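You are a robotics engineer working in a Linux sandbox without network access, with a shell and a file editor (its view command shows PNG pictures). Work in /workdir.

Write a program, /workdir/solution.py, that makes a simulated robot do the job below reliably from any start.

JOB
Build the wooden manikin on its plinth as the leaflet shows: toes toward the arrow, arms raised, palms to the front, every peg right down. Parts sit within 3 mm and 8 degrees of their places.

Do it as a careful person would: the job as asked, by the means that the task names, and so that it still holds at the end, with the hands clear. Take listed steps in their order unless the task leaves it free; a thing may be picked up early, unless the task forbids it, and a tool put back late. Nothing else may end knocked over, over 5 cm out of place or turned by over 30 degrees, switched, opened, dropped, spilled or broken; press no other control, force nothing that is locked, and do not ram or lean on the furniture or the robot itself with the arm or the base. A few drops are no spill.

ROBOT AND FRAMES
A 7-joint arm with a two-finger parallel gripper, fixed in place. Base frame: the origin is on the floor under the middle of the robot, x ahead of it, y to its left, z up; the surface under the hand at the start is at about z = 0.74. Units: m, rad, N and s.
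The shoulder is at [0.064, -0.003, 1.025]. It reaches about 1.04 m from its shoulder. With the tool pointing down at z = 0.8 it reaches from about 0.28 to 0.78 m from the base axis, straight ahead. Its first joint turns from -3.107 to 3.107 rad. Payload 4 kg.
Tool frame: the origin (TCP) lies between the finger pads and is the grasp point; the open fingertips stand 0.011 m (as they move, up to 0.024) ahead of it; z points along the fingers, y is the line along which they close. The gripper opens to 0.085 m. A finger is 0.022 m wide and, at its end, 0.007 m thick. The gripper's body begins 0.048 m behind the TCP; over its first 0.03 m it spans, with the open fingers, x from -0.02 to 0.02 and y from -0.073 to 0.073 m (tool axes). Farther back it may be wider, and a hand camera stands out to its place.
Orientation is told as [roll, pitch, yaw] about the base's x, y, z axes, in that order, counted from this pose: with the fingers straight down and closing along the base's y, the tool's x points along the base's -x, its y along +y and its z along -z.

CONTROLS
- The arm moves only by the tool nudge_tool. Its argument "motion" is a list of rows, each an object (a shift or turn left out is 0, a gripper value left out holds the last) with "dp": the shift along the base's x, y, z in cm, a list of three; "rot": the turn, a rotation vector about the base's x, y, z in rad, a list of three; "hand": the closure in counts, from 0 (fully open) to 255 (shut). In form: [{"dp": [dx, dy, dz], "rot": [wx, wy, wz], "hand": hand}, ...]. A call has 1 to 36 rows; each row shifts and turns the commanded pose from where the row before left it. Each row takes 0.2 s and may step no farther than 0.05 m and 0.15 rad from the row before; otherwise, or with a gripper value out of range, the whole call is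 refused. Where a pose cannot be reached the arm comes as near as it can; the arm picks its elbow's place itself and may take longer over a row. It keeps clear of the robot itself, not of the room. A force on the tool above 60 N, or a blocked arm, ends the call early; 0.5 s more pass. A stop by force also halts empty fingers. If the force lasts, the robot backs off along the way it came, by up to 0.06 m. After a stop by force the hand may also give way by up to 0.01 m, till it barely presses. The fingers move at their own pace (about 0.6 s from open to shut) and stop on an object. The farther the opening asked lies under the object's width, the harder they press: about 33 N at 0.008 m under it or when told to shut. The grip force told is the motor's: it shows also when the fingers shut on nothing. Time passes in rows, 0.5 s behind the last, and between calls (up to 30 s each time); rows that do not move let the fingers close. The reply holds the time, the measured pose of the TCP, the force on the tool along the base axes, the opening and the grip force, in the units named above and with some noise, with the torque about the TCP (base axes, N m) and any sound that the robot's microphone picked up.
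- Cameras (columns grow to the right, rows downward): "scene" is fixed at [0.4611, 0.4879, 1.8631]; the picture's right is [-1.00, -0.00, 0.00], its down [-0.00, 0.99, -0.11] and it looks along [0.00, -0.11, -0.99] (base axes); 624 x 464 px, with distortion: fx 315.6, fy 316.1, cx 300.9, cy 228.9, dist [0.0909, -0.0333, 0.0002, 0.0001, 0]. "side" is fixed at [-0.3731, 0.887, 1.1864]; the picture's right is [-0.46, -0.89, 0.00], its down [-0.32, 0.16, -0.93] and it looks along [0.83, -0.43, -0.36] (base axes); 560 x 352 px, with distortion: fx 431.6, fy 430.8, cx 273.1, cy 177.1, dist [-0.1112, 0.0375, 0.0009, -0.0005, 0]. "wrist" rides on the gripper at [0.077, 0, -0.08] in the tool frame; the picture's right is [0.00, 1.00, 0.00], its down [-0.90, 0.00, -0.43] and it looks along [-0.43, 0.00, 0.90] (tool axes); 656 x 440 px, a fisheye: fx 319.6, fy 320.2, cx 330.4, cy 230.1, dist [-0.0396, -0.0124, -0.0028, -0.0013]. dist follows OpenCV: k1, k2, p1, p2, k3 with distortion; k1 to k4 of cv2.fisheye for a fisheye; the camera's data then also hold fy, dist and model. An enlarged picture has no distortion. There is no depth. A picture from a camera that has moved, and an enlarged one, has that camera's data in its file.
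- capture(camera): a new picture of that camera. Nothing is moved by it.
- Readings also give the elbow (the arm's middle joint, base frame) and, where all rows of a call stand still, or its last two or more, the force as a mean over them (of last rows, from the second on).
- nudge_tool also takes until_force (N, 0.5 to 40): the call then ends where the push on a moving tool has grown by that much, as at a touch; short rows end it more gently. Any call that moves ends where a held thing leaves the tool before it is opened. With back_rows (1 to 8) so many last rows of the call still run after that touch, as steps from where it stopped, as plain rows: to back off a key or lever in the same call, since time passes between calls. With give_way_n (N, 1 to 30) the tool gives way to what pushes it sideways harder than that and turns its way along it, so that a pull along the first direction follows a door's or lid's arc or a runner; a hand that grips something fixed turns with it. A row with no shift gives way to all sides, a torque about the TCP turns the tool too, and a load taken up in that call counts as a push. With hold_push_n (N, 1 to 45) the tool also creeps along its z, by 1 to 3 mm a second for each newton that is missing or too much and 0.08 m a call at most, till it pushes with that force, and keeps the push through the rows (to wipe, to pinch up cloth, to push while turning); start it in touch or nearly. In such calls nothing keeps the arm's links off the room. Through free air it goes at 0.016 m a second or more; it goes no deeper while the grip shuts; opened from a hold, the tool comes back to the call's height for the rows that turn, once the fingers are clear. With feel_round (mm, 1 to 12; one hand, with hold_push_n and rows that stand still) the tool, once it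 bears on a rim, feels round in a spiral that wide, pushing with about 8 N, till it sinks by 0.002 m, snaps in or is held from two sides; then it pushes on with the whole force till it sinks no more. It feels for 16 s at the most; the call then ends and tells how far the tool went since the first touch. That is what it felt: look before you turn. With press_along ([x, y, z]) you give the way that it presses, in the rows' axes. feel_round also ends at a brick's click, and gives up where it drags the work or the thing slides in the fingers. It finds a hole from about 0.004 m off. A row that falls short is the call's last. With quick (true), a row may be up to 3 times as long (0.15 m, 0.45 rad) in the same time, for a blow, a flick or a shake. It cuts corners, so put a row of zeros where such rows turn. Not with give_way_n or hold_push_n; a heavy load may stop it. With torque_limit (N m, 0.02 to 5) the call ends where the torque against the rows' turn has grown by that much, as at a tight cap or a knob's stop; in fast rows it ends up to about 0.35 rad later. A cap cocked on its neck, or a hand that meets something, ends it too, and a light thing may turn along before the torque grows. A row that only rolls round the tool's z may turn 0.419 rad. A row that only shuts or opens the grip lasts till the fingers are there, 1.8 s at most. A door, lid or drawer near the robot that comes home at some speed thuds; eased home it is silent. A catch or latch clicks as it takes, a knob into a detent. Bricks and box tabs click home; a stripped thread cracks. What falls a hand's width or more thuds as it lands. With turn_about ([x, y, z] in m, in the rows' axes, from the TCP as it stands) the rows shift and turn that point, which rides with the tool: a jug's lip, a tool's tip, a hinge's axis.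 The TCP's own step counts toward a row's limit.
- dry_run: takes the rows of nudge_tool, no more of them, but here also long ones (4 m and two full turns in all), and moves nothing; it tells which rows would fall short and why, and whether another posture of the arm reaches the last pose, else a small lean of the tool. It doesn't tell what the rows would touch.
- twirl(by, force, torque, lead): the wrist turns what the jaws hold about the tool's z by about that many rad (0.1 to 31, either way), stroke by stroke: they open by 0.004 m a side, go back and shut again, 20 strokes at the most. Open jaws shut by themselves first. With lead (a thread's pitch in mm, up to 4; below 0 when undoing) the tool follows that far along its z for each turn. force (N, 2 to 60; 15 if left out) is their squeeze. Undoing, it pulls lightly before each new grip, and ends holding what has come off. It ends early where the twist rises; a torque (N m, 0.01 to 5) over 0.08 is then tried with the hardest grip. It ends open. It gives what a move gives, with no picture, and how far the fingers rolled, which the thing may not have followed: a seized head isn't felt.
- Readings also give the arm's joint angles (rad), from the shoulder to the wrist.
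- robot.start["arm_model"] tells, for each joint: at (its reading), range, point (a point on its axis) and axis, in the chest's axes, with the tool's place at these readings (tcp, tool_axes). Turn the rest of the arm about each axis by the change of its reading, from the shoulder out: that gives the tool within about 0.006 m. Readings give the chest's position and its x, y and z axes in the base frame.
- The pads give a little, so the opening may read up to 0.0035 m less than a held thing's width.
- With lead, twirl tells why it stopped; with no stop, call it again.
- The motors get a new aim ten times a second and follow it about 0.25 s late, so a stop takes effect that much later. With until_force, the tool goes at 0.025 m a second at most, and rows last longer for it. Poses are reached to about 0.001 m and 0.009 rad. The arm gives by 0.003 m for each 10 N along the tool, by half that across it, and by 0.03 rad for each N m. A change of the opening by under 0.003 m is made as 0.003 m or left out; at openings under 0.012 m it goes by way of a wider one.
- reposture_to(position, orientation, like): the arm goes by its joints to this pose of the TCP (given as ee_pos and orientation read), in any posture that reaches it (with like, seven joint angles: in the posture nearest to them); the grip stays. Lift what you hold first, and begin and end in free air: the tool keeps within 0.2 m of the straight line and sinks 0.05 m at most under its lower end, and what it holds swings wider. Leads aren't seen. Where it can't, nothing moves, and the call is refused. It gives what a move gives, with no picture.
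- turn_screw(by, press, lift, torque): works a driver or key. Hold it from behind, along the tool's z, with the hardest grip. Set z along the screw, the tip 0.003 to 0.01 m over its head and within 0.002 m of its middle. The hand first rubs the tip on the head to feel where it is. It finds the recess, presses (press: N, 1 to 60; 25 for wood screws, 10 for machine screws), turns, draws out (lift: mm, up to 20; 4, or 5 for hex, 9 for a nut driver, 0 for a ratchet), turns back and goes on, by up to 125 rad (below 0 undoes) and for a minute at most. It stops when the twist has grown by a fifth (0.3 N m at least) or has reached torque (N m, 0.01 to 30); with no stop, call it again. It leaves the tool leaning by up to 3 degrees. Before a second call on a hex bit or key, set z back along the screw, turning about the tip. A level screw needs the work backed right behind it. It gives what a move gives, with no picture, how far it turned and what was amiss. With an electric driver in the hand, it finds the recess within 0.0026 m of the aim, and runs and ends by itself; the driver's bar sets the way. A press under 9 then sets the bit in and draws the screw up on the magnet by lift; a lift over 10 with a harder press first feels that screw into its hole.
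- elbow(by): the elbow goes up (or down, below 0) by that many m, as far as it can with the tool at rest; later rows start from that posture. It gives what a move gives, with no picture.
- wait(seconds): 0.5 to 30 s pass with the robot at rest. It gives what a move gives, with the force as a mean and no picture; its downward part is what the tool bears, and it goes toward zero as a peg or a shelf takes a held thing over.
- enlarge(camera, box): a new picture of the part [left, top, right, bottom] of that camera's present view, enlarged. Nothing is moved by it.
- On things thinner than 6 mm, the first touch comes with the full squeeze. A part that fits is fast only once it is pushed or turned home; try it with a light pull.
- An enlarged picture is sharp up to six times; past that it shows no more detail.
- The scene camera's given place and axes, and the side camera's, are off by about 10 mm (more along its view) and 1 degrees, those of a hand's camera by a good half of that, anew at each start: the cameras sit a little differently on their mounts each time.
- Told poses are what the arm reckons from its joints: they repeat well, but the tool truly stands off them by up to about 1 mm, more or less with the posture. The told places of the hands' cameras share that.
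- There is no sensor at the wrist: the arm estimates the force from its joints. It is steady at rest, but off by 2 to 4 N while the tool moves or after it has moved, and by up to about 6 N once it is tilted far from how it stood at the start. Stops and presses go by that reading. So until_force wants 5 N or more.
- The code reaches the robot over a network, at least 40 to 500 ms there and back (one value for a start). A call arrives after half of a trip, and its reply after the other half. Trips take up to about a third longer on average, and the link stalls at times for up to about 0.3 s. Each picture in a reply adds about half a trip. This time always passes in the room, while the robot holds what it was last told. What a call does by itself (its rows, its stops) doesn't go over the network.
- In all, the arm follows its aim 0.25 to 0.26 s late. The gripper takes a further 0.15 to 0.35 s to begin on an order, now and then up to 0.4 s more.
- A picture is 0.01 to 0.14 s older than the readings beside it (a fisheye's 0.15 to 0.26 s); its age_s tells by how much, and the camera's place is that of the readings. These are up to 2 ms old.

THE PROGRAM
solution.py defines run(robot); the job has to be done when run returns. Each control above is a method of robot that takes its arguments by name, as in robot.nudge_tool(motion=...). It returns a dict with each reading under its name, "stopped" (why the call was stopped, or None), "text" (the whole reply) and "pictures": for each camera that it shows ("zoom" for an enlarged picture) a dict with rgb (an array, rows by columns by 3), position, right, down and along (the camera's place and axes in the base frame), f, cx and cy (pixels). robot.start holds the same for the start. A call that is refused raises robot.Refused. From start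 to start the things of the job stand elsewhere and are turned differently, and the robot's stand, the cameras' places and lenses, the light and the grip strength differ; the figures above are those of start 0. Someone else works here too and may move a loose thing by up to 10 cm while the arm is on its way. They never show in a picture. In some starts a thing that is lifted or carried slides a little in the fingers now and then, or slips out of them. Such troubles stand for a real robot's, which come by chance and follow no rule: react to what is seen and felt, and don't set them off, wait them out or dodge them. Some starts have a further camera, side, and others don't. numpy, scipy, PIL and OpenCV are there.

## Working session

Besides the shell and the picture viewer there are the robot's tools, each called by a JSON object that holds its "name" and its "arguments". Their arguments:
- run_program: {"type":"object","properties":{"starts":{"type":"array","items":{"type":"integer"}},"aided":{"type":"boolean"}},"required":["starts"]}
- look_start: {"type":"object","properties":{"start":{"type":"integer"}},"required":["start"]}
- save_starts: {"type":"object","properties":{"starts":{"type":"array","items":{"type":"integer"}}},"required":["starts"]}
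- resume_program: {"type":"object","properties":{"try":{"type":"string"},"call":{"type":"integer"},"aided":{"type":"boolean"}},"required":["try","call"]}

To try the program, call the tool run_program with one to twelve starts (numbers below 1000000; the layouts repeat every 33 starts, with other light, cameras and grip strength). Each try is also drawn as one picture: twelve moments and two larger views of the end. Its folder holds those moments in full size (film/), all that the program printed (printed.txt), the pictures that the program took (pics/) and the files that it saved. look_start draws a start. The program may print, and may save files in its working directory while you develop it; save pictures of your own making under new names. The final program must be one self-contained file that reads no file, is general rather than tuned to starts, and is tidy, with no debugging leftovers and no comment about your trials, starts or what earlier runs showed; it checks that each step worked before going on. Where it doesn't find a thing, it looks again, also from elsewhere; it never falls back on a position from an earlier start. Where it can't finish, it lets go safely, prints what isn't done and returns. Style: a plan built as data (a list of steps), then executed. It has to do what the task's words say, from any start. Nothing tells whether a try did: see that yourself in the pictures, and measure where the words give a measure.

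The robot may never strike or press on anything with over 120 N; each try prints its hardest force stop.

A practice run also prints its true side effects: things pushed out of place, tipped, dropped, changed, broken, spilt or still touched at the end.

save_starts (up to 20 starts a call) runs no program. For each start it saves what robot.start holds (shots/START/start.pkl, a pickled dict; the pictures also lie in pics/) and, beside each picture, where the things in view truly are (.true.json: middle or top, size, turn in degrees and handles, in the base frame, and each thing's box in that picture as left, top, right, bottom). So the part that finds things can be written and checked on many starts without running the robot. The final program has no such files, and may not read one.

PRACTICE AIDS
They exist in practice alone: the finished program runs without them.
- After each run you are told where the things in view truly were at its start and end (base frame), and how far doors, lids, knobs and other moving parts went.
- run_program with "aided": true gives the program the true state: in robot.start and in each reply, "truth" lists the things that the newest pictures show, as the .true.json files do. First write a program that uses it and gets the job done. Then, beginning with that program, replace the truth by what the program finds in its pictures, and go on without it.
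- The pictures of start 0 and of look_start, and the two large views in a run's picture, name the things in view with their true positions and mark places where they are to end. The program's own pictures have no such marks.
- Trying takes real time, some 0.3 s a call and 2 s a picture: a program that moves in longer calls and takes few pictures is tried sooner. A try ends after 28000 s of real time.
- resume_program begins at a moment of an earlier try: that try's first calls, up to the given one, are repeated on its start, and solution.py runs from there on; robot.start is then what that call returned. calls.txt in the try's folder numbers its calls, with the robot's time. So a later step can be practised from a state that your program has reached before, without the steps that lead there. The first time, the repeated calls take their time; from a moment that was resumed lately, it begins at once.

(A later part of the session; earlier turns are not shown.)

```bash
cd /workdir; cat dev/src/40*.py
```

```text
# ---------------------------------------------------------------- choosing grips

STANDOFF, LIFT = 0.05, 0.045      # how far the empty hand goes straight along its fingers, and a part straight up
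OPEN_BY = 6.5 * MM                # how much wider than a part the fingers open


def backed_off(tools, distance=STANDOFF):
    return tools @ flat_pose(0, 0, -distance)


def raised(tools, height=LIFT):
    return flat_pose(0, 0, height) @ tools


@lru_cache(maxsize=None)
def grip_table(kind):
    """All grips on a kind of part: the tool's poses in the part's frame, the widths and the costs."""
    poses, widths, costs = [], [], []
    for point, line, cost in kind.grips:
        along = np.arange(-0.07, 0.07, 0.0001)
        inside = along[np.min([beyond(planes, point + np.outer(along, line)) for planes in kind.faces], 0) < 0]
        middle, width = point + line * (inside[0] + inside[-1]) / 2, inside[-1] - inside[0]
        down = unit(np.cross(line, np.cross(line, Z if abs(line[2]) < 0.9 else Y)))
        for y, angle in itertools.product((line, -line), np.arange(24) * np.pi / 12):
            z = turn(line * angle) @ down
            R = np.c_[np.cross(y, z), y, z]
            for bite, aside in itertools.product((4, 7, 12), (-6.5, 0, 6.5)):
                poses.append(pose(R, middle - R @ (aside * MM, 0, fingertip(width) - bite * MM)))
                widths.append(width)
                costs.append(cost + {4: 0.45, 7: 0.12, 12: 0}[bite] + 0.3 * (aside != 0))
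    return np.array(poses), np.array(widths), np.array(costs)


@lru_cache(maxsize=None)
def grip_fits(kind, k):
    """Whether the fingers meet the part where the grip means them to, and nowhere else."""
    poses, widths, _ = grip_table(kind)
    return Shape(widths[k] + 1.6 * MM).gap(apply(inverse(poses[k]), kind.skin)) > 0


class Site:
    """A pose of a part, with what each grip costs there: for taking the part, or for leaving it."""

    def __init__(self, room, kind, T, cloud, final=False):
        self.room, self.kind, self.pose, self.cloud, self.final = room, kind, T, cloud, final
        self.surcharges = {}

    @cached_property
    def costs(self):
        grips, widths, _ = grip_table(self.kind)
        return self.rough_costs(self.pose @ grips, widths)

    def rough_costs(self, tools, widths, leeway=0.0):
        """Costs from reach, tilt and the table alone; inf where a grip is out of the question."""
        tilt = np.arccos(np.clip(-tools[:, 2, 2], -1, 1))
        costs = np.where(tilt < 78 * DEG + 150 * leeway, 0.5 * (tilt / (60 * DEG)) ** 2, np.inf)
        for width in np.unique(widths.round(3)):
            those = np.flatnonzero((widths.round(3) == width) & np.isfinite(costs))
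            height = np.minimum(Shape(width).lowest(tools[those]), Shape(min(width + OPEN_BY, FULL_OPENING)).lowest(tools[those]))
            costs[those] += self.nearness(height + leeway - min(self.room.table, apply(self.pose, self.kind.corners)[:, 2].min()))
        those = np.flatnonzero(np.isfinite(costs))
        if len(those):
            margin = np.min([self.room.linkage.solve(T)[1] for T in (tools[those], backed_off(tools[those]), raised(tools[those]))], 0)
            costs[those] += np.where(margin > 0.02 - 30 * leeway, 1.5 * np.maximum(0.3 - margin, 0), np.inf)
        if self.final:
            sight = unit(tools[:, :3] @ (0.077, 0, -0.08, 1) - self.pose[:3, 3])
            slant = np.arccos(sight[:, 2]) / DEG
            costs += np.maximum(slant - 35, 0) / 30 + np.maximum(14 - slant, 0) / 60
        return costs

    @staticmethod
    def nearness(gap):
        return np.where(gap > 1.2 * MM, 0.7 * np.clip(1 - gap / (5 * MM), 0, 1), np.inf)

    def surcharge(self, tool, width, leeway=0.0):
        """What the nearness of other things adds to a grip's cost."""
        shut, wide = Shape(width), Shape(min(width + OPEN_BY, FULL_OPENING))
        gap = np.inf
        for T, shape in ((tool, wide), (raised(tool, 0.02), shut), (raised(tool), shut),
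                         (backed_off(tool, 0.022), wide), (backed_off(tool), wide)):
            gap = min(gap, shape.gap(apply(inverse(T), self.cloud)) + leeway, self.room.forearm_gap(T, self.cloud))
            if gap < 1.2 * MM:
                break
        return float(self.nearness(gap))

    def extra(self, k):
        if k not in self.surcharges:
            grips, widths, _ = grip_table(self.kind)
            self.surcharges[k] = self.surcharge(self.pose @ grips[k], widths[k]) if grip_fits(self.kind, k) else np.inf
        return self.surcharges[k]

    def cost_as_held(self, held, width):
        """What it costs to leave a part here as it lies in the fingers; this may come closer to things than a plan."""
        tool = self.pose @ inverse(held.pose)
        cost = self.rough_costs(tool[None], np.array([width]), 1 * MM)[0]
        return cost + self.surcharge(tool, width, 1 * MM) if cost < np.inf else cost


@dataclass
class Move:
    cost: float
    grip: np.ndarray      # the tool's pose in the part's frame
    width: float
    target: Site


class Planner:
    REGRIP = 2.0          # the cost of putting a part down on the way

    def __init__(self, room):
        self.room = room

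    def goal_sites(self, kind, goal, without=None):
        cloud = self.room.cloud(apply(goal, kind.middle), without)
        return [Site(self.room, kind, goal @ T, cloud, True) for T in kind.turns]

    def best_move(self, source, targets, onward, limit=np.inf):
        """The cheapest way to carry a part from a site to one of some others, each with a cost to go on from it."""
        grips, widths, own = grip_table(source.kind)
        costs = np.array([own + source.costs + target.costs + more for target, more in zip(targets, onward)])
        best = None
        for flat in np.argsort(costs, axis=None):
            j, k = divmod(flat, len(own))
            if costs[j, k] >= limit:
                break
            if costs[j, k] + source.extra(k) < limit and costs[j, k] + source.extra(k) + targets[j].extra(k) < limit:
                best = Move(costs[j, k] + source.extra(k) + targets[j].extra(k), grips[k], widths[k], targets[j])
                limit = best.cost - 0.05
        return best

    def free_places(self, near, without=None, count=2):
        """Places on the table with room around them, in easy reach."""
        grid = plane_grid((0.3, 0), 0.7, 0.015, TABLE).reshape(-1, 3)
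        radius = np.linalg.norm(grid[:, :2], axis=1)
        grid = grid[(radius > 0.36) & (radius < 0.74) & (grid[:, 0] > 0.15) & (self.room.inside(grid) > 0.07)]
        room_around = cKDTree(self.room.cloud(without=without)[:, :2]).query(grid[:, :2])[0]
        merit = (np.minimum(room_around, 0.1) - 0.05 * np.linalg.norm(grid - near, axis=1)
                 - 0.15 * np.abs(np.linalg.norm(grid[:, :2], axis=1) - 0.55)
                 - 0.4 * np.maximum(0.22 - np.linalg.norm(grid - self.room.plinth.middle, axis=1), 0)
                 - (room_around < 0.05))
        places = []
        for _ in range(count):
            places.append(grid[merit.argmax()])
            merit -= np.linalg.norm(grid - places[-1], axis=1) < 0.15
        return places

    def rest_sites(self, kind, place, without=None):
        """The ways in which a part can rest at a place."""
        cloud = self.room.cloud(place, without)
        ups = [up for rest in kind.rests for up in thinned(np.array([T[:3, :3] @ rest for T in kind.turns]), 0.3)]
        return [Site(self.room, kind, raised(kind.resting(up, yaw, *place[:2]), self.room.table - TABLE), cloud)
                for up in ups for yaw in np.arange(8) * np.pi / 4]

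    def next_move(self, part, goal):
        """The next thing to do with a loose part: into its place if that goes well, else to a better rest."""
        source = Site(self.room, part.kind, part.pose, self.room.cloud(part.middle, part))
        goals = self.goal_sites(part.kind, goal, part)
        best = self.best_move(source, goals, np.zeros(len(goals)))
        if best and best.cost < 3.2:
            return best
        for place in self.free_places(part.middle, part):
            rests = self.rest_sites(part.kind, place, part)
            moves = [self.best_move(rest, goals, np.zeros(len(goals)), 3.2) for rest in rests]
            onward = np.array([move.cost + self.REGRIP if move else np.inf for move in moves])
            best = self.best_move(source, rests, onward, best.cost if best else np.inf) or best
            if not best:
                moves = [self.best_move(rest, rests, onward, 12) for rest in rests]
                best = self.best_move(source, rests, [move.cost + self.REGRIP if move else np.inf for move in moves])
            if best:
                break
        return best

    def rest_for(self, held, width, near):
        """Where and how to put down a part as it lies in the fingers."""
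        places = self.free_places(near)
        rests = [rest for place in places for rest in self.rest_sites(held.kind, place)]
        costs = [rest.cost_as_held(held, width) + (rest.pose[2, 2] > 0.99) for rest in rests]
        if min(costs) < np.inf:
            return rests[np.argmin(costs)]
        tool = flat_pose(*places[0], heading(places[0])) @ pose(DOWN)
        tool = raised(tool, self.room.table - Shape(min(width + OPEN_BY, FULL_OPENING), held).lowest(tool))
        return Site(self.room, held.kind, tool @ held.pose, rests[0].cloud)

    def pressing_pose(self, part):
        """The pose in which the shut fingertips rest on a built part, right above its peg."""
        top = part.kind.corners[np.hypot(*part.kind.corners[:, :2].T) < 0.01, 2].max()
        cloud, shape = self.room.cloud(part.middle, part), Shape(0.0)
        tools = np.array([backed_off(pose(turn(Z * side) @ turn(Y * tilt) @ turn(Z * roll) @ DOWN, apply(part.pose, Z * top)), fingertip(0.0))
                          for tilt, side, roll in itertools.product((0, 0.25), *[np.arange(8) * np.pi / 4] * 2)])
        merits = [min(self.room.gap(raised(tool, -4 * MM), shape, cloud), 0.015, margin / 20) - 0.1 * tool[2, 2]
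                  for tool, margin in zip(tools, self.room.linkage.solve(tools)[1])]
        return tools[np.argmax(merits)]
```

```bash
cd /workdir; cat dev/src/50*.py; cat dev/devhead.py dev/mock.py tmp/u.py tmp/ed.py
```

```text
# ---------------------------------------------------------------- the job

@dataclass(frozen=True)
class Step:
    name: str
    kind: Kind
    sockets: tuple        # (the name of a part, the number of its socket) for each peg
    turn: float = 0.0     # about the vertical, from the plinth


# The leaflet's order; it leaves free which side of a pair comes first.
PLAN = [
    Step('right foot', FOOT, (('plinth', 0),)),
    Step('left foot', FOOT, (('plinth', 1),)),
    Step('right shin', SHIN, (('right foot', 0),)),
    Step('left shin', SHIN, (('left foot', 0),)),
    Step('right thigh', THIGH, (('right shin', 0),)),
    Step('left thigh', THIGH, (('left shin', 0),)),
    Step('hips', HIPS, (('right thigh', 0), ('left thigh', 0))),
    Step('chest', CHEST, (('hips', 0),)),
    Step('head', HEAD, (('chest', 0),)),
    Step('right upper arm', UPPER_ARM, (('chest', 1),), np.pi),
    Step('left upper arm', UPPER_ARM, (('chest', 2),)),
    Step('right forearm', FOREARM, (('right upper arm', 0),)),
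    Step('left forearm', FOREARM, (('left upper arm', 0),)),
    Step('right hand', HAND, (('right forearm', 0),)),
    Step('left hand', HAND, (('left forearm', 0),)),
]

# Where a peg tries for its socket: mm away from the camera, and sideways.
SEARCH = [(0, 0), (0, 0), (1, 0), (-1, 0), (0, 1), (0, -1), (2, 0), (-2, 0)]
SEATED = 1.0 * MM         # a part that stands no higher than this is right down
PATIENCE = 8              # tries in a row without a step forward


class Hand:
    """Takes, holds and puts down parts."""

    def __init__(self, eyes, finder):
        self.eyes, self.finder, self.arm, self.room = eyes, finder, eyes.arm, eyes.room

    def look_again(self, part):
        """Corrects a loose part's pose by a close picture."""
        views, others = [self.eyes.close_up(part.middle, 2.6 * part.kind.radius)], self.room.things(part)
        seen = fit(part, views, others, NEAR, slack((2, 2, 3), (2, 2, 0.5)))
        share = support(seen, views, others)
        log('   at pick', (seen.middle - part.middle) * 1e3, difference(seen.pose, part.pose)[0] / DEG, '%.2f' % share)  # dev
        if share < 0.5:
            keep('gone', (part, views))  # dev
            self.room.lose(part)
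            raise Trouble(f'a {part.kind.name} is not where it was')
        part.pose = seen.pose

    def take(self, part, move):
        arm, tip = self.arm, Z * fingertip(move.width)
        arm.open_to(move.width + OPEN_BY)
        arm.travel(backed_off(part.pose @ move.grip))
        self.look_again(part)
        tool = part.pose @ move.grip
        arm.settle(backed_off(tool), tip)
        blocked = arm.straight(tool, 0.005, until_force=7)
        if not blocked:
            arm.settle(tool, tip)
            log('   open %.1f' % (arm.opening * 1e3 - move.width * 1e3), (apply(arm.tool, tip) - apply(tool, tip)) * 1e3)  # dev
            arm.open_to(0.0)
        log('   closed %.1f for %.1f' % (arm.opening * 1e3, move.width * 1e3), arm.force, arm.reply['grasp_force'])  # dev
        if blocked or abs(arm.opening - move.width + 0.5 * MM) > 3.5 * MM:
            self.room.lose(part)
            arm.open_to(max(arm.opening, move.width) + OPEN_BY)
            arm.straight(backed_off(arm.tool), 0.01)
            raise Trouble(f'the fingers did not close on the {part.kind.name}')
        self.room.loose.remove(part)
        held = inverse(arm.tool) @ part.pose
        arm.held = Part(part.kind, shifted(held, -Y * apply(held @ move.grip, tip)[1]))
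        arm.nudge([row(Z * 0.003)] * 5 + [row(Z * 0.01)] * 3)

    def picture(self, rested=False):
        return self.eyes.close_up(self.arm.load.middle, 2.3 * self.arm.held.kind.radius + 0.012, rested)

    def measure(self, views, others=()):
        """Finds how the part lies in the fingers, also after it has slid; tells whether it was seen well."""
        tool, before = self.arm.tool, self.arm.load
        views = [view.carried_to(tool) for view in views]
        pads = apply(tool, Z * (fingertip(self.arm.opening) - 0.01))
        pivot = apply(inverse(before.pose), pads)

        def fitted(swing, shift, reaches, turns, shifts):
            start = Part(before.kind, moved(before.pose, np.r_[tool[:3, 1] * swing * DEG, shift], pads))
            part = fit(start, views, others, reaches, slack(turns, shifts, tool[:3, :3]), pivot, sockets=True)
            return support(part, views, others), part

        share, part = fitted(0, 0 * Z, FINE, (2, 2, 3), 0.5)
        found = [fitted(swing, 0 * Z, NEAR, (2.5, 8, 4), (4, 0.6, 4)) for swing in (0, -6, 6, -13, 13, -21, 21)]
        if max(share, *(f[0] for f in found)) < 0.62:
            found += [fitted(swing, shift, WIDE[1:], (5, 15, 6), (8, 1, 8)) for swing in np.arange(-5, 6) * 11
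                      for shift in (0 * Z, -0.008 * Z, 0.008 * tool[:3, 2])]
        if max(f[0] for f in found) > share + 0.07:
            share, part = max(found, key=lambda f: f[0])
        turned_part, lead = squared(part, views, others, 6 * DEG)
        part = turned_part if lead > 1 else part
        log('   in hand', (apply(part.pose, pivot) - pads) @ tool[:3, :3] * 1e3, difference(part.pose, before.pose)[0] @ tool[:3, :3] / DEG, 'sup %.2f' % share, 'w %.1f' % (self.arm.opening * 1e3))  # dev
        if share < 0.6: keep('held', (part, views[-1], before))  # dev
        if share > 0.38:
            self.arm.held = Part(part.kind, inverse(tool) @ part.pose)
        return share > 0.38

    def let_go(self):
        """Opens the fingers and draws them back; gives the part."""
        arm, part = self.arm, self.arm.load
        arm.held = None
        arm.open_to(arm.opening + OPEN_BY)
        arm.straight(backed_off(arm.tool), 0.005)
        return part

    def put_down(self, rest=None):
        """Sets the held part on the table, at a site if it can, and looks how it lies."""
        arm = self.arm
        for _ in range(2):
            self.measure([self.picture()])
            if not rest or rest.cost_as_held(arm.held, arm.opening) == np.inf:
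                rest = Planner(self.room).rest_for(arm.held, arm.opening, arm.tool[:3, 3])
            tool = rest.pose @ inverse(arm.held.pose)
            arm.travel(raised(tool))
        if not arm.straight(raised(tool, 0.005), 0.005, until_force=6):
            arm.settle(raised(tool, 0.005), arm.held.middle)
            arm.slide(-Z * 0.007, 0.001, until_force=5)
        part = self.let_go()
        self.room.lose(part)
        self.finder.examine(part.middle)


class Builder:
    """Works through the plan."""

    def __init__(self, robot):
        self.room = Room(Linkage(robot.start))
        self.arm = Arm(robot, self.room)
        _CLOCK[0] = self.arm  # dev
        self.eyes = Eyes(robot, self.arm)
        self.finder = Finder(robot, self.eyes, [step.kind for step in PLAN])
        self.hand = Hand(self.eyes, self.finder)
        self.under_way = None           # the step whose part has been lifted, but not yet seen in its place

    # ------------------------------------------------------------ the figure

    def parents(self, step):
        return [self.room.plinth if name == 'plinth' else self.room.built[name] for name, _ in step.sockets]

    def mouths(self, step):
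        return np.array([apply(part.pose, part.kind.sockets[k]) for part, (_, k) in zip(self.parents(step), step.sockets)])

    def goal(self, step):
        """Where a step's part belongs, by where the parts under it are."""
        mouths = self.mouths(step)
        yaw = heading(mouths[1] - mouths[0]) if len(mouths) > 1 else heading(self.room.plinth.pose[:3, 0]) + step.turn
        return flat_pose(*mouths.mean(0), yaw)

    def measure_parents(self, step, views):
        """Corrects the poses of the parts under a step; tells whether they were seen well."""
        for part in self.parents(step):
            others = self.room.things(part)
            stiffness = slack((0.2, 0.2, 1) if part.kind is PLINTH else (0.7, 0.7, 1.5), (1.5, 1.5, 0.3))
            seen = fit(part, views, others, NEAR, stiffness, sockets=True)
            share = support(seen, views, others)
            log('   socket', part.kind.name, (seen.middle - part.middle) * 1e3, difference(seen.pose, part.pose)[0] / DEG, '%.2f' % share)  # dev
            if share < 0.35:
                keep('socket', (part, views))  # dev
                return False
            part.pose = seen.pose
        return True

    def inspect(self, step):
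        """Measures how a built part sits; gives how far it stands above its place."""
        part, views = self.room.built[step.name], []
        for _ in range(3):
            views += self.eyes.look_around(part.middle - Z * 0.01, 0.13, 2, views, best_slant=0.9, distances=(0.22,))
            self.measure_parents(step, views)
            goal, others = self.goal(step), self.room.things(part)
            found = [fit(Part(part.kind, raised(goal, height * MM)), views, others, NEAR,
                         slack((2 + height, 2 + height, 3), (0.7, 0.7, 3)), 0 * Z, sockets=True) for height in (0, 3, 6, 9)]
            seen = max(found, key=lambda p: support(p, views, others))
            spin, shift = difference(seen.pose, goal)
            log('   SITS', step.name, shift * 1e3, spin / DEG, '%.2f' % support(seen, views, others))  # dev
            keep('sits', (step.name, seen, views))  # dev
            if support(seen, views, others) > 0.5 and np.linalg.norm(shift[:2]) < 2.5 * MM:
                part.pose = seen.pose
                return shift[2]
        self.room.lose(part)
        raise Trouble(f'the {step.name} is not in its place')

    def press(self, part, proud):
        """Presses a part down with the shut fingertips."""
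        self.arm.open_to(0.0)
        tool = Planner(self.room).pressing_pose(part)
        self.arm.travel(raised(tool, 0.025))
        self.arm.settle(raised(tool, 0.005), Z * fingertip(0.0))
        self.arm.slide(-Z * (proud + 0.01), 0.001, until_force=8)
        log('   pressed', (self.arm.tool - tool)[:3, 3] * 1e3, self.arm.force)  # dev
        self.arm.slide(Z * (proud + 0.03), 0.005)

    def make_sure(self, step):
        """Sees to it that a built part is right down."""
        for _ in range(3):
            proud = self.inspect(step)
            if proud < SEATED:
                return
            self.press(self.room.built[step.name], proud)
        if self.inspect(step) > 2 * SEATED:
            self.room.loose.append(self.room.built.pop(step.name))
            raise Trouble(f'the {step.name} does not go down')

    def review(self):
        """Checks the plinth, and the topmost parts, which show that those under them are in place too."""
        self.finder.follow_plinth()
        for step in reversed(PLAN):
            bearing = {name for other in PLAN if other.name in self.room.built for name, _ in other.sockets}
            if step.name in self.room.built and step.name not in bearing:
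                self.make_sure(step)

    # ------------------------------------------------------------ pegs into sockets

    def tool_for(self, step):
        """The best pose of the tool that has the held part in its place."""
        held = self.arm.held
        sites = Planner(self.room).goal_sites(step.kind, self.goal(step))
        costs = [site.cost_as_held(held, self.arm.opening) + np.linalg.norm(difference(site.pose, self.aim)[0]) * 2 for site in sites]
        if min(costs) == np.inf:
            raise Trouble(f'the {step.name} cannot be set in as it lies in the fingers')
        self.aim = sites[np.argmin(costs)].pose
        return self.aim @ inverse(held.pose)

    def spying_poses(self, step):
        """Two poses above the goal from which the camera sees past the held part to the sockets."""
        arm, shape, cloud = self.arm, self.arm.shape(), self.room.cloud(self.mouths(step).mean(0))
        tool = self.tool_for(step)
        rim = np.vstack([mouth + turned([(-4 * MM, 9 * MM)])[::2] for mouth in self.mouths(step)])
        solids = gripper(arm.opening)[1][:7] + [planes @ inverse(arm.held.pose) for planes in arm.held.kind.faces]
        shifts, merits = [], []
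        for shift in itertools.product(*[np.arange(-2, 3) * 0.015] * 2, (0.028, 0.045)):
            T = shifted(tool, shift)
            if arm.linkage.solve(T)[1][0] > 0 and self.room.gap(T, shape, cloud) > 4 * MM:
                hidden = np.any([crosses(planes, self.eyes.mount[:3, 3], apply(inverse(T), rim)) for planes in solids], 0)
                shifts.append(shift)
                merits.append(-hidden.mean() - 3 * np.linalg.norm(shift))
        if not shifts:
            raise Trouble(f'there is no room above the place of the {step.name}')
        shifts, sight = np.array(shifts), unit(rim.mean(0) - apply(tool, self.eyes.mount[:3, 3]))
        last = shifts[np.argmax(merits)]
        first = shifts[np.argmax(merits + 8 * np.minimum(np.linalg.norm(np.cross(shifts - last, sight), axis=1), 0.05))]
        return shifted(tool, first), shifted(tool, last)

    def take_aim(self, step):
        """Measures the held part and its sockets from right above them."""
        sockets = []
        for tool in self.spying_poses(step):
            self.arm.travel(tool)
            if step.kind is FOOT:
                sockets.append(self.eyes.close_up(self.room.plinth.middle, 0.19))
            else:
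                sockets.append(self.eyes.close_up(self.mouths(step).mean(0) - Z * 0.012, 0.1))
            if not self.hand.measure([self.hand.picture(True)]):
                raise Trouble(f'the {step.name} is not seen well in the fingers')
            sockets[-1].hiding = [self.arm.load]
        keep('aim', (step.name, self.parents(step), sockets, self.arm.load))  # dev
        if not self.measure_parents(step, sockets):
            raise Trouble(f'the place of the {step.name} is not seen where it was')

    def line_up(self, step, height, offset):
        """Brings the held part upright to a height over its place, and so far beside it."""
        for k in range(5):
            view = self.hand.picture()
            if k == 0:
                self.hand.measure([view], self.parents(step))
            tool = self.tool_for(step)
            away = unit((self.aim[:3, 3] - view.eye) * (1, 1, 0))
            tool = shifted(tool, Z * height + (offset[0] * away + offset[1] * np.cross(Z, away)) * MM)
            tip = apply(self.arm.held.pose, -Z * PEG)
            if not self.arm.trim(tool, tip):
                break
        log('   lined up', k, (apply(self.arm.tool, tip) - apply(tool, tip)) * 1e3, difference(self.arm.tool, tool)[0] / DEG)  # dev
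        keep('over', (step.name, self.parents(step), view, self.arm.load))  # dev

    def miss(self, step):
        """How far the held part is from its place."""
        return self.arm.load.pose[:3, 3] - self.goal(step)[:3, 3]

    def insert(self, step):
        """Brings the held part over its sockets, pushes it home and lets go."""
        arm, clear = self.arm, PEG + 3 * MM
        self.take_aim(step)
< truncated lines 293-346 >
...  self.under_way, self.aim = step, move.target.pose
        if move.target.final:
            self.insert(step)
            self.make_sure(step)
        else:
            self.hand.put_down(move.target)
        self.under_way = None

    def recover(self):
        """After trouble with a lifted part: frees the hand, and checks the figure."""
        step = self.under_way
        self.arm.slide(Z * 0.025, 0.005)
        if self.arm.held:
            self.hand.put_down()
        elif step in self.pending() and all(name == 'plinth' or name in self.room.built for name, _ in step.sockets):
            fallen = self.room.last_seen.pop(step.kind, None)
            if fallen is not None and np.linalg.norm(fallen - self.goal(step)[:3, 3]) < 0.075:
                self.room.built[step.name] = Part(step.kind, self.goal(step))
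            elif fallen is not None:
                self.room.last_seen[step.kind] = fallen
        self.review()
        self.under_way = None

    def build(self):
        self.arm.slide(Z * max(0.0, 1.07 - self.arm.tool[2, 3]))
        self.finder.explore()
        keep('room', dict(table=self.room.table, edges=self.room.edges, leaflet=self.room.leaflet, trays=self.room.trays, plinth=self.room.plinth, loose=self.room.loose, errors=self.arm.errors))  # dev
        log('explored; missing', [k.name for k in self.finder.missing()], 'surveys', self.finder.surveys, self.arm.errors * 1e3)  # dev
        best, tries = 0, 0
        while tries < PATIENCE:
            try:
                if self.under_way:
                    self.recover()
                if not self.pending():
                    self.review()
                    return
                self.advance()
            except Trouble as trouble:
                print('Trouble:', trouble)
                log('TROUBLE', trouble)  # dev
            best, tries = (len(self.room.built), 0) if len(self.room.built) > best else (best, tries + 1)
        raise Trouble('there were too many tries in vain')

    def withdraw(self):
        """Lets go of what is held, and takes the hand well away from the figure."""
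        if self.arm.held:
            self.hand.put_down()
        if self.room.plinth:
            side = heading(self.room.plinth.middle)
            side -= 0.7 * (np.sign(side) or 1)
            self.arm.travel(flat_pose(0, 0, 0, side) @ pose(DOWN, (0.5, 0, 1.1)))


def run(robot):
    _LOG[0] = _LOG[0] or open('log.txt', 'w')  # dev
    builder = Builder(robot)
    for phase in (builder.build, builder.withdraw):
        try:
            phase()
        except Trouble as trouble:
            print('Given up:', trouble)
    left = [step.name for step in builder.pending()]
    print('Not done: ' + ', '.join(left) if left else 'The manikin is built.')
    log('END', left, 'cpu %.0f' % _time.process_time())  # dev
import sys as _sys, pickle as _pickle, time as _time
_LOG = [None]
_CLOCK = [None]
def log(*a):
    np.set_printoptions(precision=2, suppress=True, linewidth=200)
    t = '%4.0f' % _CLOCK[0].reply['t'] if _CLOCK[0] else ''
    if _LOG[0]: print(t, *a, file=_LOG[0], flush=True)
_KEPT = []
def _pack(x):
    if isinstance(x, View):
        return ('View', dict(x.lens), cv2.imencode('.jpg', x.raw, [1, 97])[1], vars(x.posture), x.errors)
    if isinstance(x, Part): return ('Part', x.kind.name, x.pose)
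    if isinstance(x, dict): return {k: _pack(v) for k, v in x.items()}
    if isinstance(x, (list, tuple)): return [_pack(y) for y in x]
    return x
def unpack(x):
    if isinstance(x, tuple) and x[0] == 'View':
        p = Posture.__new__(Posture)
        if len(x) == 6: vars(p).update(told=x[3], opening=x[4], motions=np.zeros((6, 5))); e = np.r_[turn_vector(x[5][:3, :3]), x[5][:3, 3], np.zeros(5)]
        else: vars(p).update(x[3]); e = x[4]
        return View(dict(x[1], rgb=cv2.imdecode(x[2], 1)), p, e)
    if isinstance(x, tuple): return Part(next(k for k in (PLINTH, *KINDS, *TRAYS) if k.name == x[1]), x[2])
    if isinstance(x, dict): return {k: unpack(v) for k, v in x.items()}
    if isinstance(x, list): return [unpack(y) for y in x]
    return x
def keep(name, x):
    if _LOG[0] is None or _LOG[0] is _sys.stdout: return
    _KEPT.append(name)
    _pickle.dump(_pack(x), open('k%03d_%s.pkl' % (len(_KEPT), name), 'wb'))
from dv import *
import glob,os
def room_file(s):
    f=sorted(glob.glob(f'/workdir/rooms/{s}.pkl')); return unpack(pickle.load(open(f[-1],'rb'))) if f else None
class Mock:
    class Refused(Exception): pass
    def __init__(self,s,seed=0):
        self.start=st=pickle.load(open(f'/workdir/shots/{s}/start.pkl','rb')); self.rng=np.random.default_rng(seed)
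        self.tool=pose(Rotation.from_euler('xyz',st['orientation']).as_matrix()@DOWN,st['ee_pos']); self.aim=self.tool.copy()
        self.lens={k:v for k,v in st['pictures']['wrist'].items() if k!='rgb'}; self.mount=inverse(self.tool)@told_pose(self.lens)
        self.E=pose(turn(self.rng.normal(0,.005,3)),self.rng.normal(0,.003,3)); self.K=Linkage(st)
        self.opening=.085; self.t=0; self.held=None; self.roll=st['joint angles'][6]; self.events=[]; self.calls=0; self.pics=0; self.hook=None
        R=room_file(s); self.boxes=[]
        if R:
            dz=R['table']-TABLE; self.parts=[Part(p.kind,shifted(p.pose,-Z*dz)) for p in [R['plinth']]+R['loose']]; self.edges=R['edges']; self.leaflet=R['leaflet']+(R['leaflet'][3]-R['leaflet'][0])*np.array([.03,.03,0,0]*2)[:,None]
            self.boxes=[shifted(t.pose,-Z*dz) for t in R['trays']]; self.boxes=[apply(T,t.kind.corners) for T,t in zip(self.boxes,R['trays'])]
        else:
            seen={}
            for f in glob.glob(f'/workdir/shots/{s}/pics/*.true.json'):
                d=json.load(open(f))
                for t in (d if isinstance(d,list) else d['things']): seen[(t['name'],tuple(t['centre']))]=t
            self.parts=sorted([min(truth_parts(t),key=lambda p:abs(p.skin[:,2].min()-TABLE)) for t in seen.values()],key=lambda p:p.kind is not PLINTH)
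            self.edges=ConvexHull(table_outline(st['pictures']['scene'])).equations; self.leaflet=None
        if self.leaflet is not None: self.boxes.append(self.leaflet)
        self.clouds=[skin(b,.004) for b in self.boxes]
        u=np.dstack(np.meshgrid(np.arange(656),np.arange(440))).astype(float); xy=(u-(self.lens['cx'],self.lens['cy']))/(self.lens['f'],self.lens['fy']); r=np.linalg.norm(xy,axis=2,keepdims=True)+1e-9
        A=np.linspace(0,1.3,500); a=np.interp(r,A*np.polyval([*self.lens['dist'][::-1],1],A**2),A); self.rays=np.dstack([xy/r*np.sin(a),np.cos(a)])
    def reply(self,stopped=None,force=(0,0,0)):
        self.calls+=1; q=self.K.solve(self.tool)[0][0]; self.roll+=wrapped(q[5]-self.roll)
        if self.hook: self.hook(self)
        return {'t':self.t,'ee_pos':self.tool[:3,3].tolist(),'orientation':Rotation.from_matrix(self.tool[:3,:3]@DOWN).as_euler('xyz').tolist(),'opening':self.opening,'wrist_force':list(force),'torque':[0,0,0],'grasp_force':33. if self.held else 0.,
                'chest position':self.start['chest position'],'joint angles':[q[0],q[1],0,q[2],q[3],q[4],self.roll],'stopped':stopped,'text':''}
    def event(self,*a):
        if not self.events or self.events[-1][1:3]!=a[:2]: self.events.append((round(self.t),)+a); log('   MOCK',*a)
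    def seat(self,p):
        best=(None,None)
        for o in self.parts:
            if o is p: continue
            for sk in o.kind.sockets:
                root=apply(p.pose,X*.017*(p.kind is HIPS)); d=root-apply(o.pose,sk)
                if np.abs(d[:2]).max()<.005 and -.004<d[2]<.011 and p.pose[2,2]>.95: best=(o,d)
        return best
    def check(self):
        pieces,planes=gripper(self.opening); back=inverse(self.tool)
        if min(apply(self.tool,c)[:,2].min() for c in pieces)<TABLE-.0003: self.event('HIT','table')
        for name,pts in [(p.kind.name,p.skin) for p in self.parts if not self.held or p is not self.held[0]]+[('box',c) for c in self.clouds]:
            l=apply(back,pts); l=l[(np.abs(l[:,:2]).max(1)<.11)&(l[:,2]<.03)]
            if len(l):
                g=min(beyond(pl,l).min() for pl in planes)
                if g<-.0004: self.event('HIT',name,round(g*1e3,1))
            if self.held:
                p=self.held[0]; l=apply(inverse(p.pose),pts); l=l[np.linalg.norm(l-p.kind.middle,axis=1)<p.kind.radius]
                if len(l) and self.seat(p)[0] is None and min(beyond(pl,l).min() for pl in p.kind.faces[:-1])<-.002: self.event('HELD HIT',name)
    def grip(self,w):
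        if self.held and w>self.opening+.001:
            p=self.held[0]; self.held=None; o,d=self.seat(p)
            if o is not None and d[2]<.008:
                self.event('seated',p.kind.name,d*1e3); yaw=heading(p.pose[:3,0]); y0=heading(o.pose[:3,0]); p.pose=flat_pose(*(p.pose[:3,3]-d),yaw-wrapped(yaw-y0,np.pi/2))
            else:
                h=p.skin[:,2].min()-TABLE; self.event('put',p.kind.name,round(h*1e3,1),round(min(np.arccos(min(1,u@p.pose[2,:3])) for u in steady_ups(p.kind.pieces))/DEG))
                if not .012<h<.02: p.pose=shifted(p.pose,-Z*h)
        if self.held: return
        if w<self.opening:
            for p in self.parts[1:]:
                l=apply(inverse(self.tool),p.skin); tip=fingertip(max(w,.015)); l=l[(abs(l[:,0])<.011)&(l[:,2]<tip)&(l[:,2]>tip-.0375)&(abs(l[:,1])<self.opening/2+.002)]
                if len(l) and np.ptp(l[:,1])>w:
                    c=(l[:,1].max()+l[:,1].min())/2; p.pose=shifted(p.pose,-c*self.tool[:3,1]); w=np.ptp(l[:,1])-.0004
                    self.held=(p,inverse(self.tool)@p.pose); self.event('gripped',p.kind.name,round(c*1e3,1))
        self.opening=w; self.check()
    def nudge_tool(self,motion,until_force=None,**k):
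        assert 1<=len(motion)<=36
        for r in motion:
            dp=np.array(r.get('dp',[0,0,0]))/100; w=np.array(r.get('rot',[0,0,0.]))
            if np.linalg.norm(dp)>.05 or np.linalg.norm(w)>.15: raise self.Refused(str(r))
        for r in motion:
            dp=np.array(r.get('dp',[0,0,0]))/100; w=np.array(r.get('rot',[0,0,0.])); self.t+=max(.2,np.linalg.norm(dp)/.025*bool(until_force))
            n=int(np.linalg.norm(dp)/(.001 if until_force and self.held else .02))+1
            for _ in range(n):
                self.aim=pose(turn(w/n)@self.aim[:3,:3],self.aim[:3,3]+dp/n); s,d=difference(self.aim,self.tool); old=self.tool
                self.tool=pose(turn(np.round(s/(.5*DEG))*.5*DEG)@self.tool[:3,:3],self.tool[:3,3]+np.round(d,3))
                q,m=self.K.solve(self.tool); self.roll+=wrapped(q[0,5]-self.roll)
                if m[0]<-.15 or abs(self.roll)>3.05: self.event('IK','limit',q[0],self.roll)
                if self.held:
                    p=self.held[0]; p.pose=self.tool@self.held[1]; o,e=self.seat(p)
                    if d[2]<0 and ((o is not None and (e[2]<-.0005 or (np.abs(e[:2]).max()>.0011 and e[2]<.01))) or p.skin[:,2].min()<TABLE-.0005):
                        self.tool=old; self.aim=old.copy(); p.pose=old@self.held[1]; self.t+=1
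                        if o is not None and e[2]>0: self.event('RIM',p.kind.name,e*1e3)
                        return self.reply('force',(0,0,until_force or 60))
                if dp.any() or w.any(): self.check()
            if 'hand' in r: self.grip(.085*(1-r['hand']/255)); self.t+=.6
        self.t+=.7
        return self.reply()
    def wait(self,seconds): self.t+=seconds; return self.reply()
    def reposture_to(self,**k): self.aim=self.tool.copy(); return self.reply()
    def render(self,lens,rays):
        C=self.tool@self.E@self.mount; eye=C[:3,3]; D=rays@C[:3,:3].T; self.pics+=1
        depth=np.where(D[...,2]<-1e-3,(TABLE-eye[2])/np.minimum(D[...,2],-1e-3),9); P=eye+D*depth[...,None]
        im=np.where(((P[...,:2]@self.edges[:,:2].T+self.edges[:,2]).max(-1)<0)[...,None],(60,140,140),(130,100,70)).astype(np.float32)
        things=[(apply(p.pose,c),p.pose,f,(150,90,60) if p.kind is PLINTH else (215,180,130) if i==0 else (180,130,80),p) for p in self.parts for i,(c,f) in enumerate(zip(p.kind.pieces,p.kind.faces))]
        things+=[(b,np.eye(4),faces(b),(230,230,225) if b is self.leaflet else (100,100,108),None) for b in self.boxes]
        things+=[(apply(self.tool,c),self.tool,f,(40,40,42),None) for c,f in list(zip(*gripper(self.opening)))[:6]]
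        for c,T,f,col,p in things:
            l=apply(inverse(C),c if p is not None and p.kind is not PLINTH else skin(c,.03))
            if l[:,2].max()<.01: continue
            u=project(lens,l); a=np.maximum(np.floor(u.min(0))-2,0).astype(int); b=np.minimum(np.ceil(u.max(0))+3,im.shape[1::-1]).astype(int)
            if (b<=a).any(): continue
            sl=np.s_[a[1]:b[1],a[0]:b[0]]; d=(D[sl]@T[:3,:3]).astype(np.float32); e=apply(inverse(T),eye); s0=(f[:,:3]@e+f[:,3]).astype(np.float32); front=s0>0
            if not front.any(): continue
            rf=d@f[front,:3].T.astype(np.float32); tf=np.where(rf<0,-s0[front]/np.minimum(rf,-1e-9),9); k=tf.argmax(-1); t=tf.max(-1)
            hit=(t<depth[sl])&((d@(f[~front,:3].T/-s0[~front]).astype(np.float32)).max(-1)*t<1)
            n=f[front,:3][k]@T[:3,:3].T; shade=(.72+.3*(n@unit((.4,.3,.85))))[...,None]*col
            if p is not None:
                L=e+d*t[...,None]
                for sk in p.kind.sockets:
                    m=np.abs(L-sk)[...,:2].max(-1); top=abs(L[...,2]-sk[2])<2e-4; shade[top&(m<MOUTH)]*=.7; shade[top&(m<BORE)]*=.4
                if p.kind is PLINTH: shade[(L[...,2]>-1e-4)&(L[...,1]<-.038)&(abs(L[...,0])<L[...,1]+.05)]=235
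            im[sl][hit]=shade[hit]; depth[sl][hit]=t[hit]
        im=cv2.GaussianBlur(im,(0,0),.8)+self.rng.normal(0,2,im.shape[:2])[...,None]
        C=self.tool@self.mount
        return dict(lens,rgb=im.clip(0,255).astype(np.uint8),position=C[:3,3],right=C[:3,0],down=C[:3,1],along=C[:3,2])
    def capture(self,camera): return {'pictures':{'wrist':self.render(self.lens,self.rays)}}
    def enlarge(self,camera,box):
        assert 0<=box[0]<box[2]<=656 and 0<=box[1]<box[3]<=440,box
        r=self.rays[[box[1],box[3]-1],[box[0],box[2]-1]]; r=r[:,:2]/r[:,2:]; N=440; f=N/np.ptp(r,axis=0).max(); c=N/2-f*r.mean(0)
        u=np.dstack(np.meshgrid(np.arange(N),np.arange(N)))
        return {'pictures':{'zoom':self.render({'f':f,'cx':c[0],'cy':c[1]},unit(np.dstack([(u-c)/f,np.ones((N,N))])))}}
import os; os.environ['OMP_NUM_THREADS']=os.environ['OPENBLAS_NUM_THREADS']='1'
import sys; sys.path.insert(0,'/workdir/dev')
from mock import *
cv2.setNumThreads(1)
LOG[0]=sys.stdout
robot=Mock(int(sys.argv[1])); run(robot); print(robot.pics,robot.calls,[e for e in robot.events if e[1] not in('gripped','seated')])
def edit(f,pairs):
    f='/workdir/dev/src/'+f if '/' not in f else f
    s=open(f).read()
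    for a,b in pairs:
        if isinstance(a,tuple):
            assert s.count(a[0])==1,(f,s.count(a[0]),a[0])
            i=s.index(a[0]); j=s.index(a[1],i+1) if a[1] else len(s); s=s[:i]+b+s[j:]
        else:
            assert s.count(a)==1,(f,s.count(a),a)
            s=s.replace(a,b)
    open(f,'w').write(s)
```

```bash
cd /workdir; sed -n 285,352p dev/src/50*.py; cat dev/dv.py dev/lib.py dev/brief.py dev/mont.py
```

```text
    def miss(self, step):
        """How far the held part is from its place."""
        return self.arm.load.pose[:3, 3] - self.goal(step)[:3, 3]

    def insert(self, step):
        """Brings the held part over its sockets, pushes it home and lets go."""
        arm, clear = self.arm, PEG + 3 * MM
        self.take_aim(step)
        arm.travel(raised(self.tool_for(step), 0.024))
        arm.straight(raised(self.tool_for(step), clear), 0.005, until_force=6)
        height, stuck = clear, 0
        for offset in SEARCH:
            self.line_up(step, height, (0, 0) if stuck else offset)
            base = arm.force  # dev
            stopped = arm.slide(-Z * (self.miss(step)[2] + 2.5 * MM), 0.001, until_force=6 + 2 * stuck)
            log('   down to %.1f' % (self.miss(step)[2] * 1e3), arm.force - base, bool(stopped))  # dev
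            view = self.hand.picture()
            self.hand.measure([view], self.parents(step))
            keep('down', (step.name, self.parents(step), view, arm.load))  # dev
            miss = self.miss(step)
            log('   miss', miss * 1e3)  # dev
            centred = np.linalg.norm(miss[:2]) < 3 * MM and arm.load.pose[2, 2] > np.cos(9 * DEG)
            if centred and miss[2] < (2, 3.5, 5.5)[stuck] * MM:
                self.room.built[step.name] = Part(step.kind, self.goal(step))
                self.hand.let_go()
                return
            if centred and miss[2] < 7.5 * MM and stuck < 2:
                height, stuck = miss[2] + 1 * MM, stuck + 1
            else:
                height, stuck = clear, 0
                arm.slide(Z * (height - miss[2]), 0.002)
        raise Trouble(f'the {step.name} does not find its socket')

    # ------------------------------------------------------------ the course of the work

    def pending(self):
        return [step for step in PLAN if step.name not in self.room.built]

    def choose(self, steps):
        """Which of some like steps to take first, with which part and move, so that the other one stays easy too."""
        parts = [part for part in self.room.loose if part.kind is steps[0].kind]
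        options = []
        for step, part in itertools.product(steps, parts):
            move = Planner(self.room).next_move(part, self.goal(step))
            if move:
                planner = Planner(self.room.after(step.name, part, self.goal(step)))
                later = [planner.next_move(other, self.goal(last))
                         for last, other in itertools.product(steps, parts) if last is not step and other is not part]
                options.append((move.cost + sum(m.cost if m else 20 for m in later), step, part, move))
        if not options:
            raise Trouble(f'there is no way to take a {steps[0].kind.name}')
        return min(options, key=lambda option: option[0])[1:]

    def advance(self):
        """Builds the next part in, or brings it to where it can be taken better."""
        steps = [step for step in self.pending() if step.kind is self.pending()[0].kind]
        if all(part.kind is not steps[0].kind for part in self.room.loose):
            self.finder.find_again(steps[0].kind)
        step, part, move = self.choose(steps)
        log('==', step.name, 'cost %.2f' % move.cost, 'final' if move.target.final else 'rest %.0f' % (np.arccos(move.target.pose[2, 2]) / DEG), 'w %.1f' % (move.width * 1e3), 'tilts %.0f %.0f' % tuple(np.arccos(-(T @ move.grip)[2, 2]) / DEG for T in (part.pose, move.target.pose)), 'tcp', move.grip[:3, 3] * 1e3)  # dev
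        self.hand.take(part, move)
        self.under_way, self.aim = step, move.target.pose
        if move.target.final:
            self.insert(step)
            self.make_sure(step)
        else:
            self.hand.put_down(move.target)
        self.under_way = None
from lib import *
from data import load
KN={'foot':FOOT,'shin':SHIN,'thigh':THIGH,'hips':HIPS,'chest':CHEST,'head':HEAD,'upper arm':UPPER_ARM,'forearm':FOREARM,'hand':HAND}
def kind_of(t): return KN.get(t['name'].replace('manikin ',''),PLINTH)
def views_of(s):
    T,L=load(s)
    st=pickle.load(open(f'/workdir/shots/{s}/start.pkl','rb'))
    tool=pose(Rotation.from_euler('xyz',st['orientation']).as_matrix()@DOWN,st['ee_pos'])
    mount=inverse(tool)@told_pose(st['pictures']['wrist'])
    return T,[(tag,P,View(p,told_pose(p)@inverse(mount),.085,np.eye(4))) for tag,P,p in L]
def draw(view,parts,others=(),crop=None,reach=1*MM):
    im=view.rgb[...,::-1].astype(np.uint8).copy()
    for part in parts:
        pts,_,_,m,c=edge_misses(view,part,reach,others)
        for q,mm,cc in zip(view.pixels(pts),m,c):
            cv2.circle(im,tuple(np.round(q*8).astype(int)),8,(0,200,0) if cc>.3 and abs(mm)<.4*MM else (0,0,255),-1,cv2.LINE_AA,3)
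    if crop:
        u=view.pixels(parts[0].skin); c=(u.min(0)+u.max(0))/2; h=(u.max(0)-u.min(0)).max()/2+crop
        im=cv2.getRectSubPix(im,(int(2*h),int(2*h)),(float(c[0]),float(c[1])))
    return im
def truth_parts(t):
    k=kind_of(t); y=t['yaw']*DEG; tl=t['tilt']*DEG; Rs=[]
    for j in range(4 if t['tilt']>1 else 1):
        Rs.append(turn(Z*y)@turn(turn(Z*j*np.pi/2)@X*tl))
    if t['tilt']>60: Rs+=[turn(Z*(y+j*np.pi/2))@turn(X*tl) for j in range(1,4)]
    return [Part(k,pose(R,np.array(t['centre'])-R@k.middle)) for R in Rs]
import glob,sys
_src=''.join(open(f).read() for f in sorted(glob.glob('/workdir/dev/src/*.py'))+['/workdir/dev/devhead.py'])
open('/workdir/tmp/built.py','w').write(_src)
exec(compile(_src,'/workdir/tmp/built.py','exec'))
np.set_printoptions(precision=3,suppress=True,linewidth=200)
from mont import mont
import pickle,json,time
LOG=_LOG
import sys,re,glob
for f in sorted(glob.glob(f'/workdir/runs/{sys.argv[1]}_start*/log.txt')):
    o=[]
    for l in open(f):
        w=l.split()
        if w[1]=='heap': o.append('|'+w[2].strip('[]'))
        elif w[1]=='spot': m=re.search(r'\] ([a-z ]+) \[.*\] ([\d.]+)',l); o.append(m.group(1)[:3]+m.group(2)[1:] if m else '-')
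        elif w[1]=='lead': o.append(('L'+w[2] if w[2]!='inf' else '')+('t'+w[4] if w[4]!='0' else ''))
        else: o.append('\n'+l.strip()[:130]+'\n')
    print(f.split('/')[-2],' '.join(o).replace('\n \n','\n'))
import sys,cv2,numpy as np,glob
def mont(files,out,cols=4,size=480,rot=False,label=True):
    ims=[]
    for f in files:
        im=cv2.imread(f) if isinstance(f,str) else f
        if rot: im=im[::-1,::-1]
        s=size/max(im.shape[:2]); im=cv2.resize(im,None,fx=s,fy=s,interpolation=cv2.INTER_AREA)
        c=np.zeros((size,size,3),np.uint8); c[:im.shape[0],:im.shape[1]]=im[:size,:size]
        if label and isinstance(f,str): cv2.putText(c,f.split('/')[-1][:-4],(3,14),0,.5,(0,0,255),1)
        ims.append(c)
    while len(ims)%cols: ims.append(np.zeros_like(ims[0]))
    cv2.imwrite(out,np.vstack([np.hstack(ims[i:i+cols]) for i in range(0,len(ims),cols)]))
if __name__=='__main__':
    mont(sys.argv[4:],sys.argv[1],int(sys.argv[2]),abs(int(sys.argv[3])),int(sys.argv[3])<0)
```

```bash
cd /workdir; (timeout 500 python3 tmp/u.py 4 > tmp/u4.txt 2>&1 & timeout 500 python3 tmp/u.py 3 > tmp/u3.txt 2>&1; wait); tail -5 tmp/u4.txt tmp/u3.txt
```

```text
tail: option used in invalid context -- 5
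```

```bash
cd /workdir; for f in tmp/u4.txt tmp/u3.txt; do grep -E "IK|HIT|TROUBLE|END|==|Error|explored" $f | cut -c1-170; tail -n 6 $f | cut -c1-200; done
```

```text
 263 explored; missing [] surveys 1 [ 0.56 -0.71  3.29  0.36 -1.62  0.92  0.14  0.06  0.    0.   -0.04]
 263 == left foot cost 1.03 final w 15.8 tilts 1 15 tcp [-0.    3.22 33.23]
 316 == right foot cost 1.18 final w 15.8 tilts 14 30 tcp [-0.    8.72 36.31]
 368 == right shin cost 0.00 final w 18.0 tilts 0 0 tcp [-0.    0.   50.19]
 410 == left shin cost 0.00 final w 18.0 tilts 0 0 tcp [ 0.    0.   50.19]
 466    MOCK HELD HIT foot
 505 TROUBLE the left shin is not in its place
 547 TROUBLE the left shin is not in its place
 593 TROUBLE the left shin is not in its place
 640 TROUBLE the left shin is not in its place
 686 TROUBLE the left shin is not in its place
 732 TROUBLE the left shin is not in its place
 778 TROUBLE the left shin is not in its place
 824 TROUBLE the left shin is not in its place
 824 END ['left shin', 'right thigh', 'left thigh', 'hips', 'chest', 'head', 'right upper arm', 'left upper arm', 'right forearm', 'left forearm', 'right hand', 'left han
179 393 [(435, 'RIM', 'shin', array([-1.61, -0.27,  9.  ])), (470, 'HELD HIT', 'foot'), (471, 'put', 'shin', np.float64(33.6), 5)]
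 824 TROUBLE the left shin is not in its place
Given up: there were too many tries in vain
Given up: a pose is out of reach
Not done: left shin, right thigh, left thigh, hips, chest, head, right upper arm, left upper arm, right forearm, left forearm, right hand, left hand
 824 END ['left shin', 'right thigh', 'left thigh', 'hips', 'chest', 'head', 'right upper arm', 'left upper arm', 'right forearm', 'left forearm', 'right hand', 'left hand'] cpu 122
179 393 [(435, 'RIM', 'shin', array([-1.61, -0.27,  9.  ])), (470, 'HELD HIT', 'foot'), (471, 'put', 'shin', np.float64(33.6), 5)]
 250 explored; missing [] surveys 1 [ 0.69 -0.51  3.02  0.32 -1.6   0.97  0.1  -0.05  0.03  0.   -0.08]
 250 == right foot cost 1.03 final w 15.8 tilts 14 30 tcp [-0.    6.22 31.98]
 301 == left foot cost 0.94 final w 15.8 tilts 2 15 tcp [-0.    4.52 38.06]
 348 == right shin cost 0.06 final w 18.0 tilts 15 15 tcp [ 1.6  -2.78 49.77]
 443 TROUBLE the right shin is not in its place
 478 TROUBLE the right shin is not in its place
 513 TROUBLE the right shin is not in its place
 549 TROUBLE the right shin is not in its place
 584 TROUBLE the right shin is not in its place
 619 TROUBLE the right shin is not in its place
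 655 TROUBLE the right shin is not in its place
 690 TROUBLE the right shin is not in its place
 690 END ['right shin', 'left shin', 'right thigh', 'left thigh', 'hips', 'chest', 'head', 'right upper arm', 'left upper arm', 'right forearm', 'left forearm', 'right ha
 690 TROUBLE the right shin is not in its place
Given up: there were too many tries in vain
Given up: a pose is out of reach
Not done: right shin, left shin, right thigh, left thigh, hips, chest, head, right upper arm, left upper arm, right forearm, left forearm, right hand, left hand
 690 END ['right shin', 'left shin', 'right thigh', 'left thigh', 'hips', 'chest', 'head', 'right upper arm', 'left upper arm', 'right forearm', 'left forearm', 'right hand', 'left hand'] cpu 113
168 358 [(379, 'RIM', 'shin', array([-0.6 ,  2.16,  9.95])), (409, 'put', 'shin', np.float64(34.5), 6)]
```

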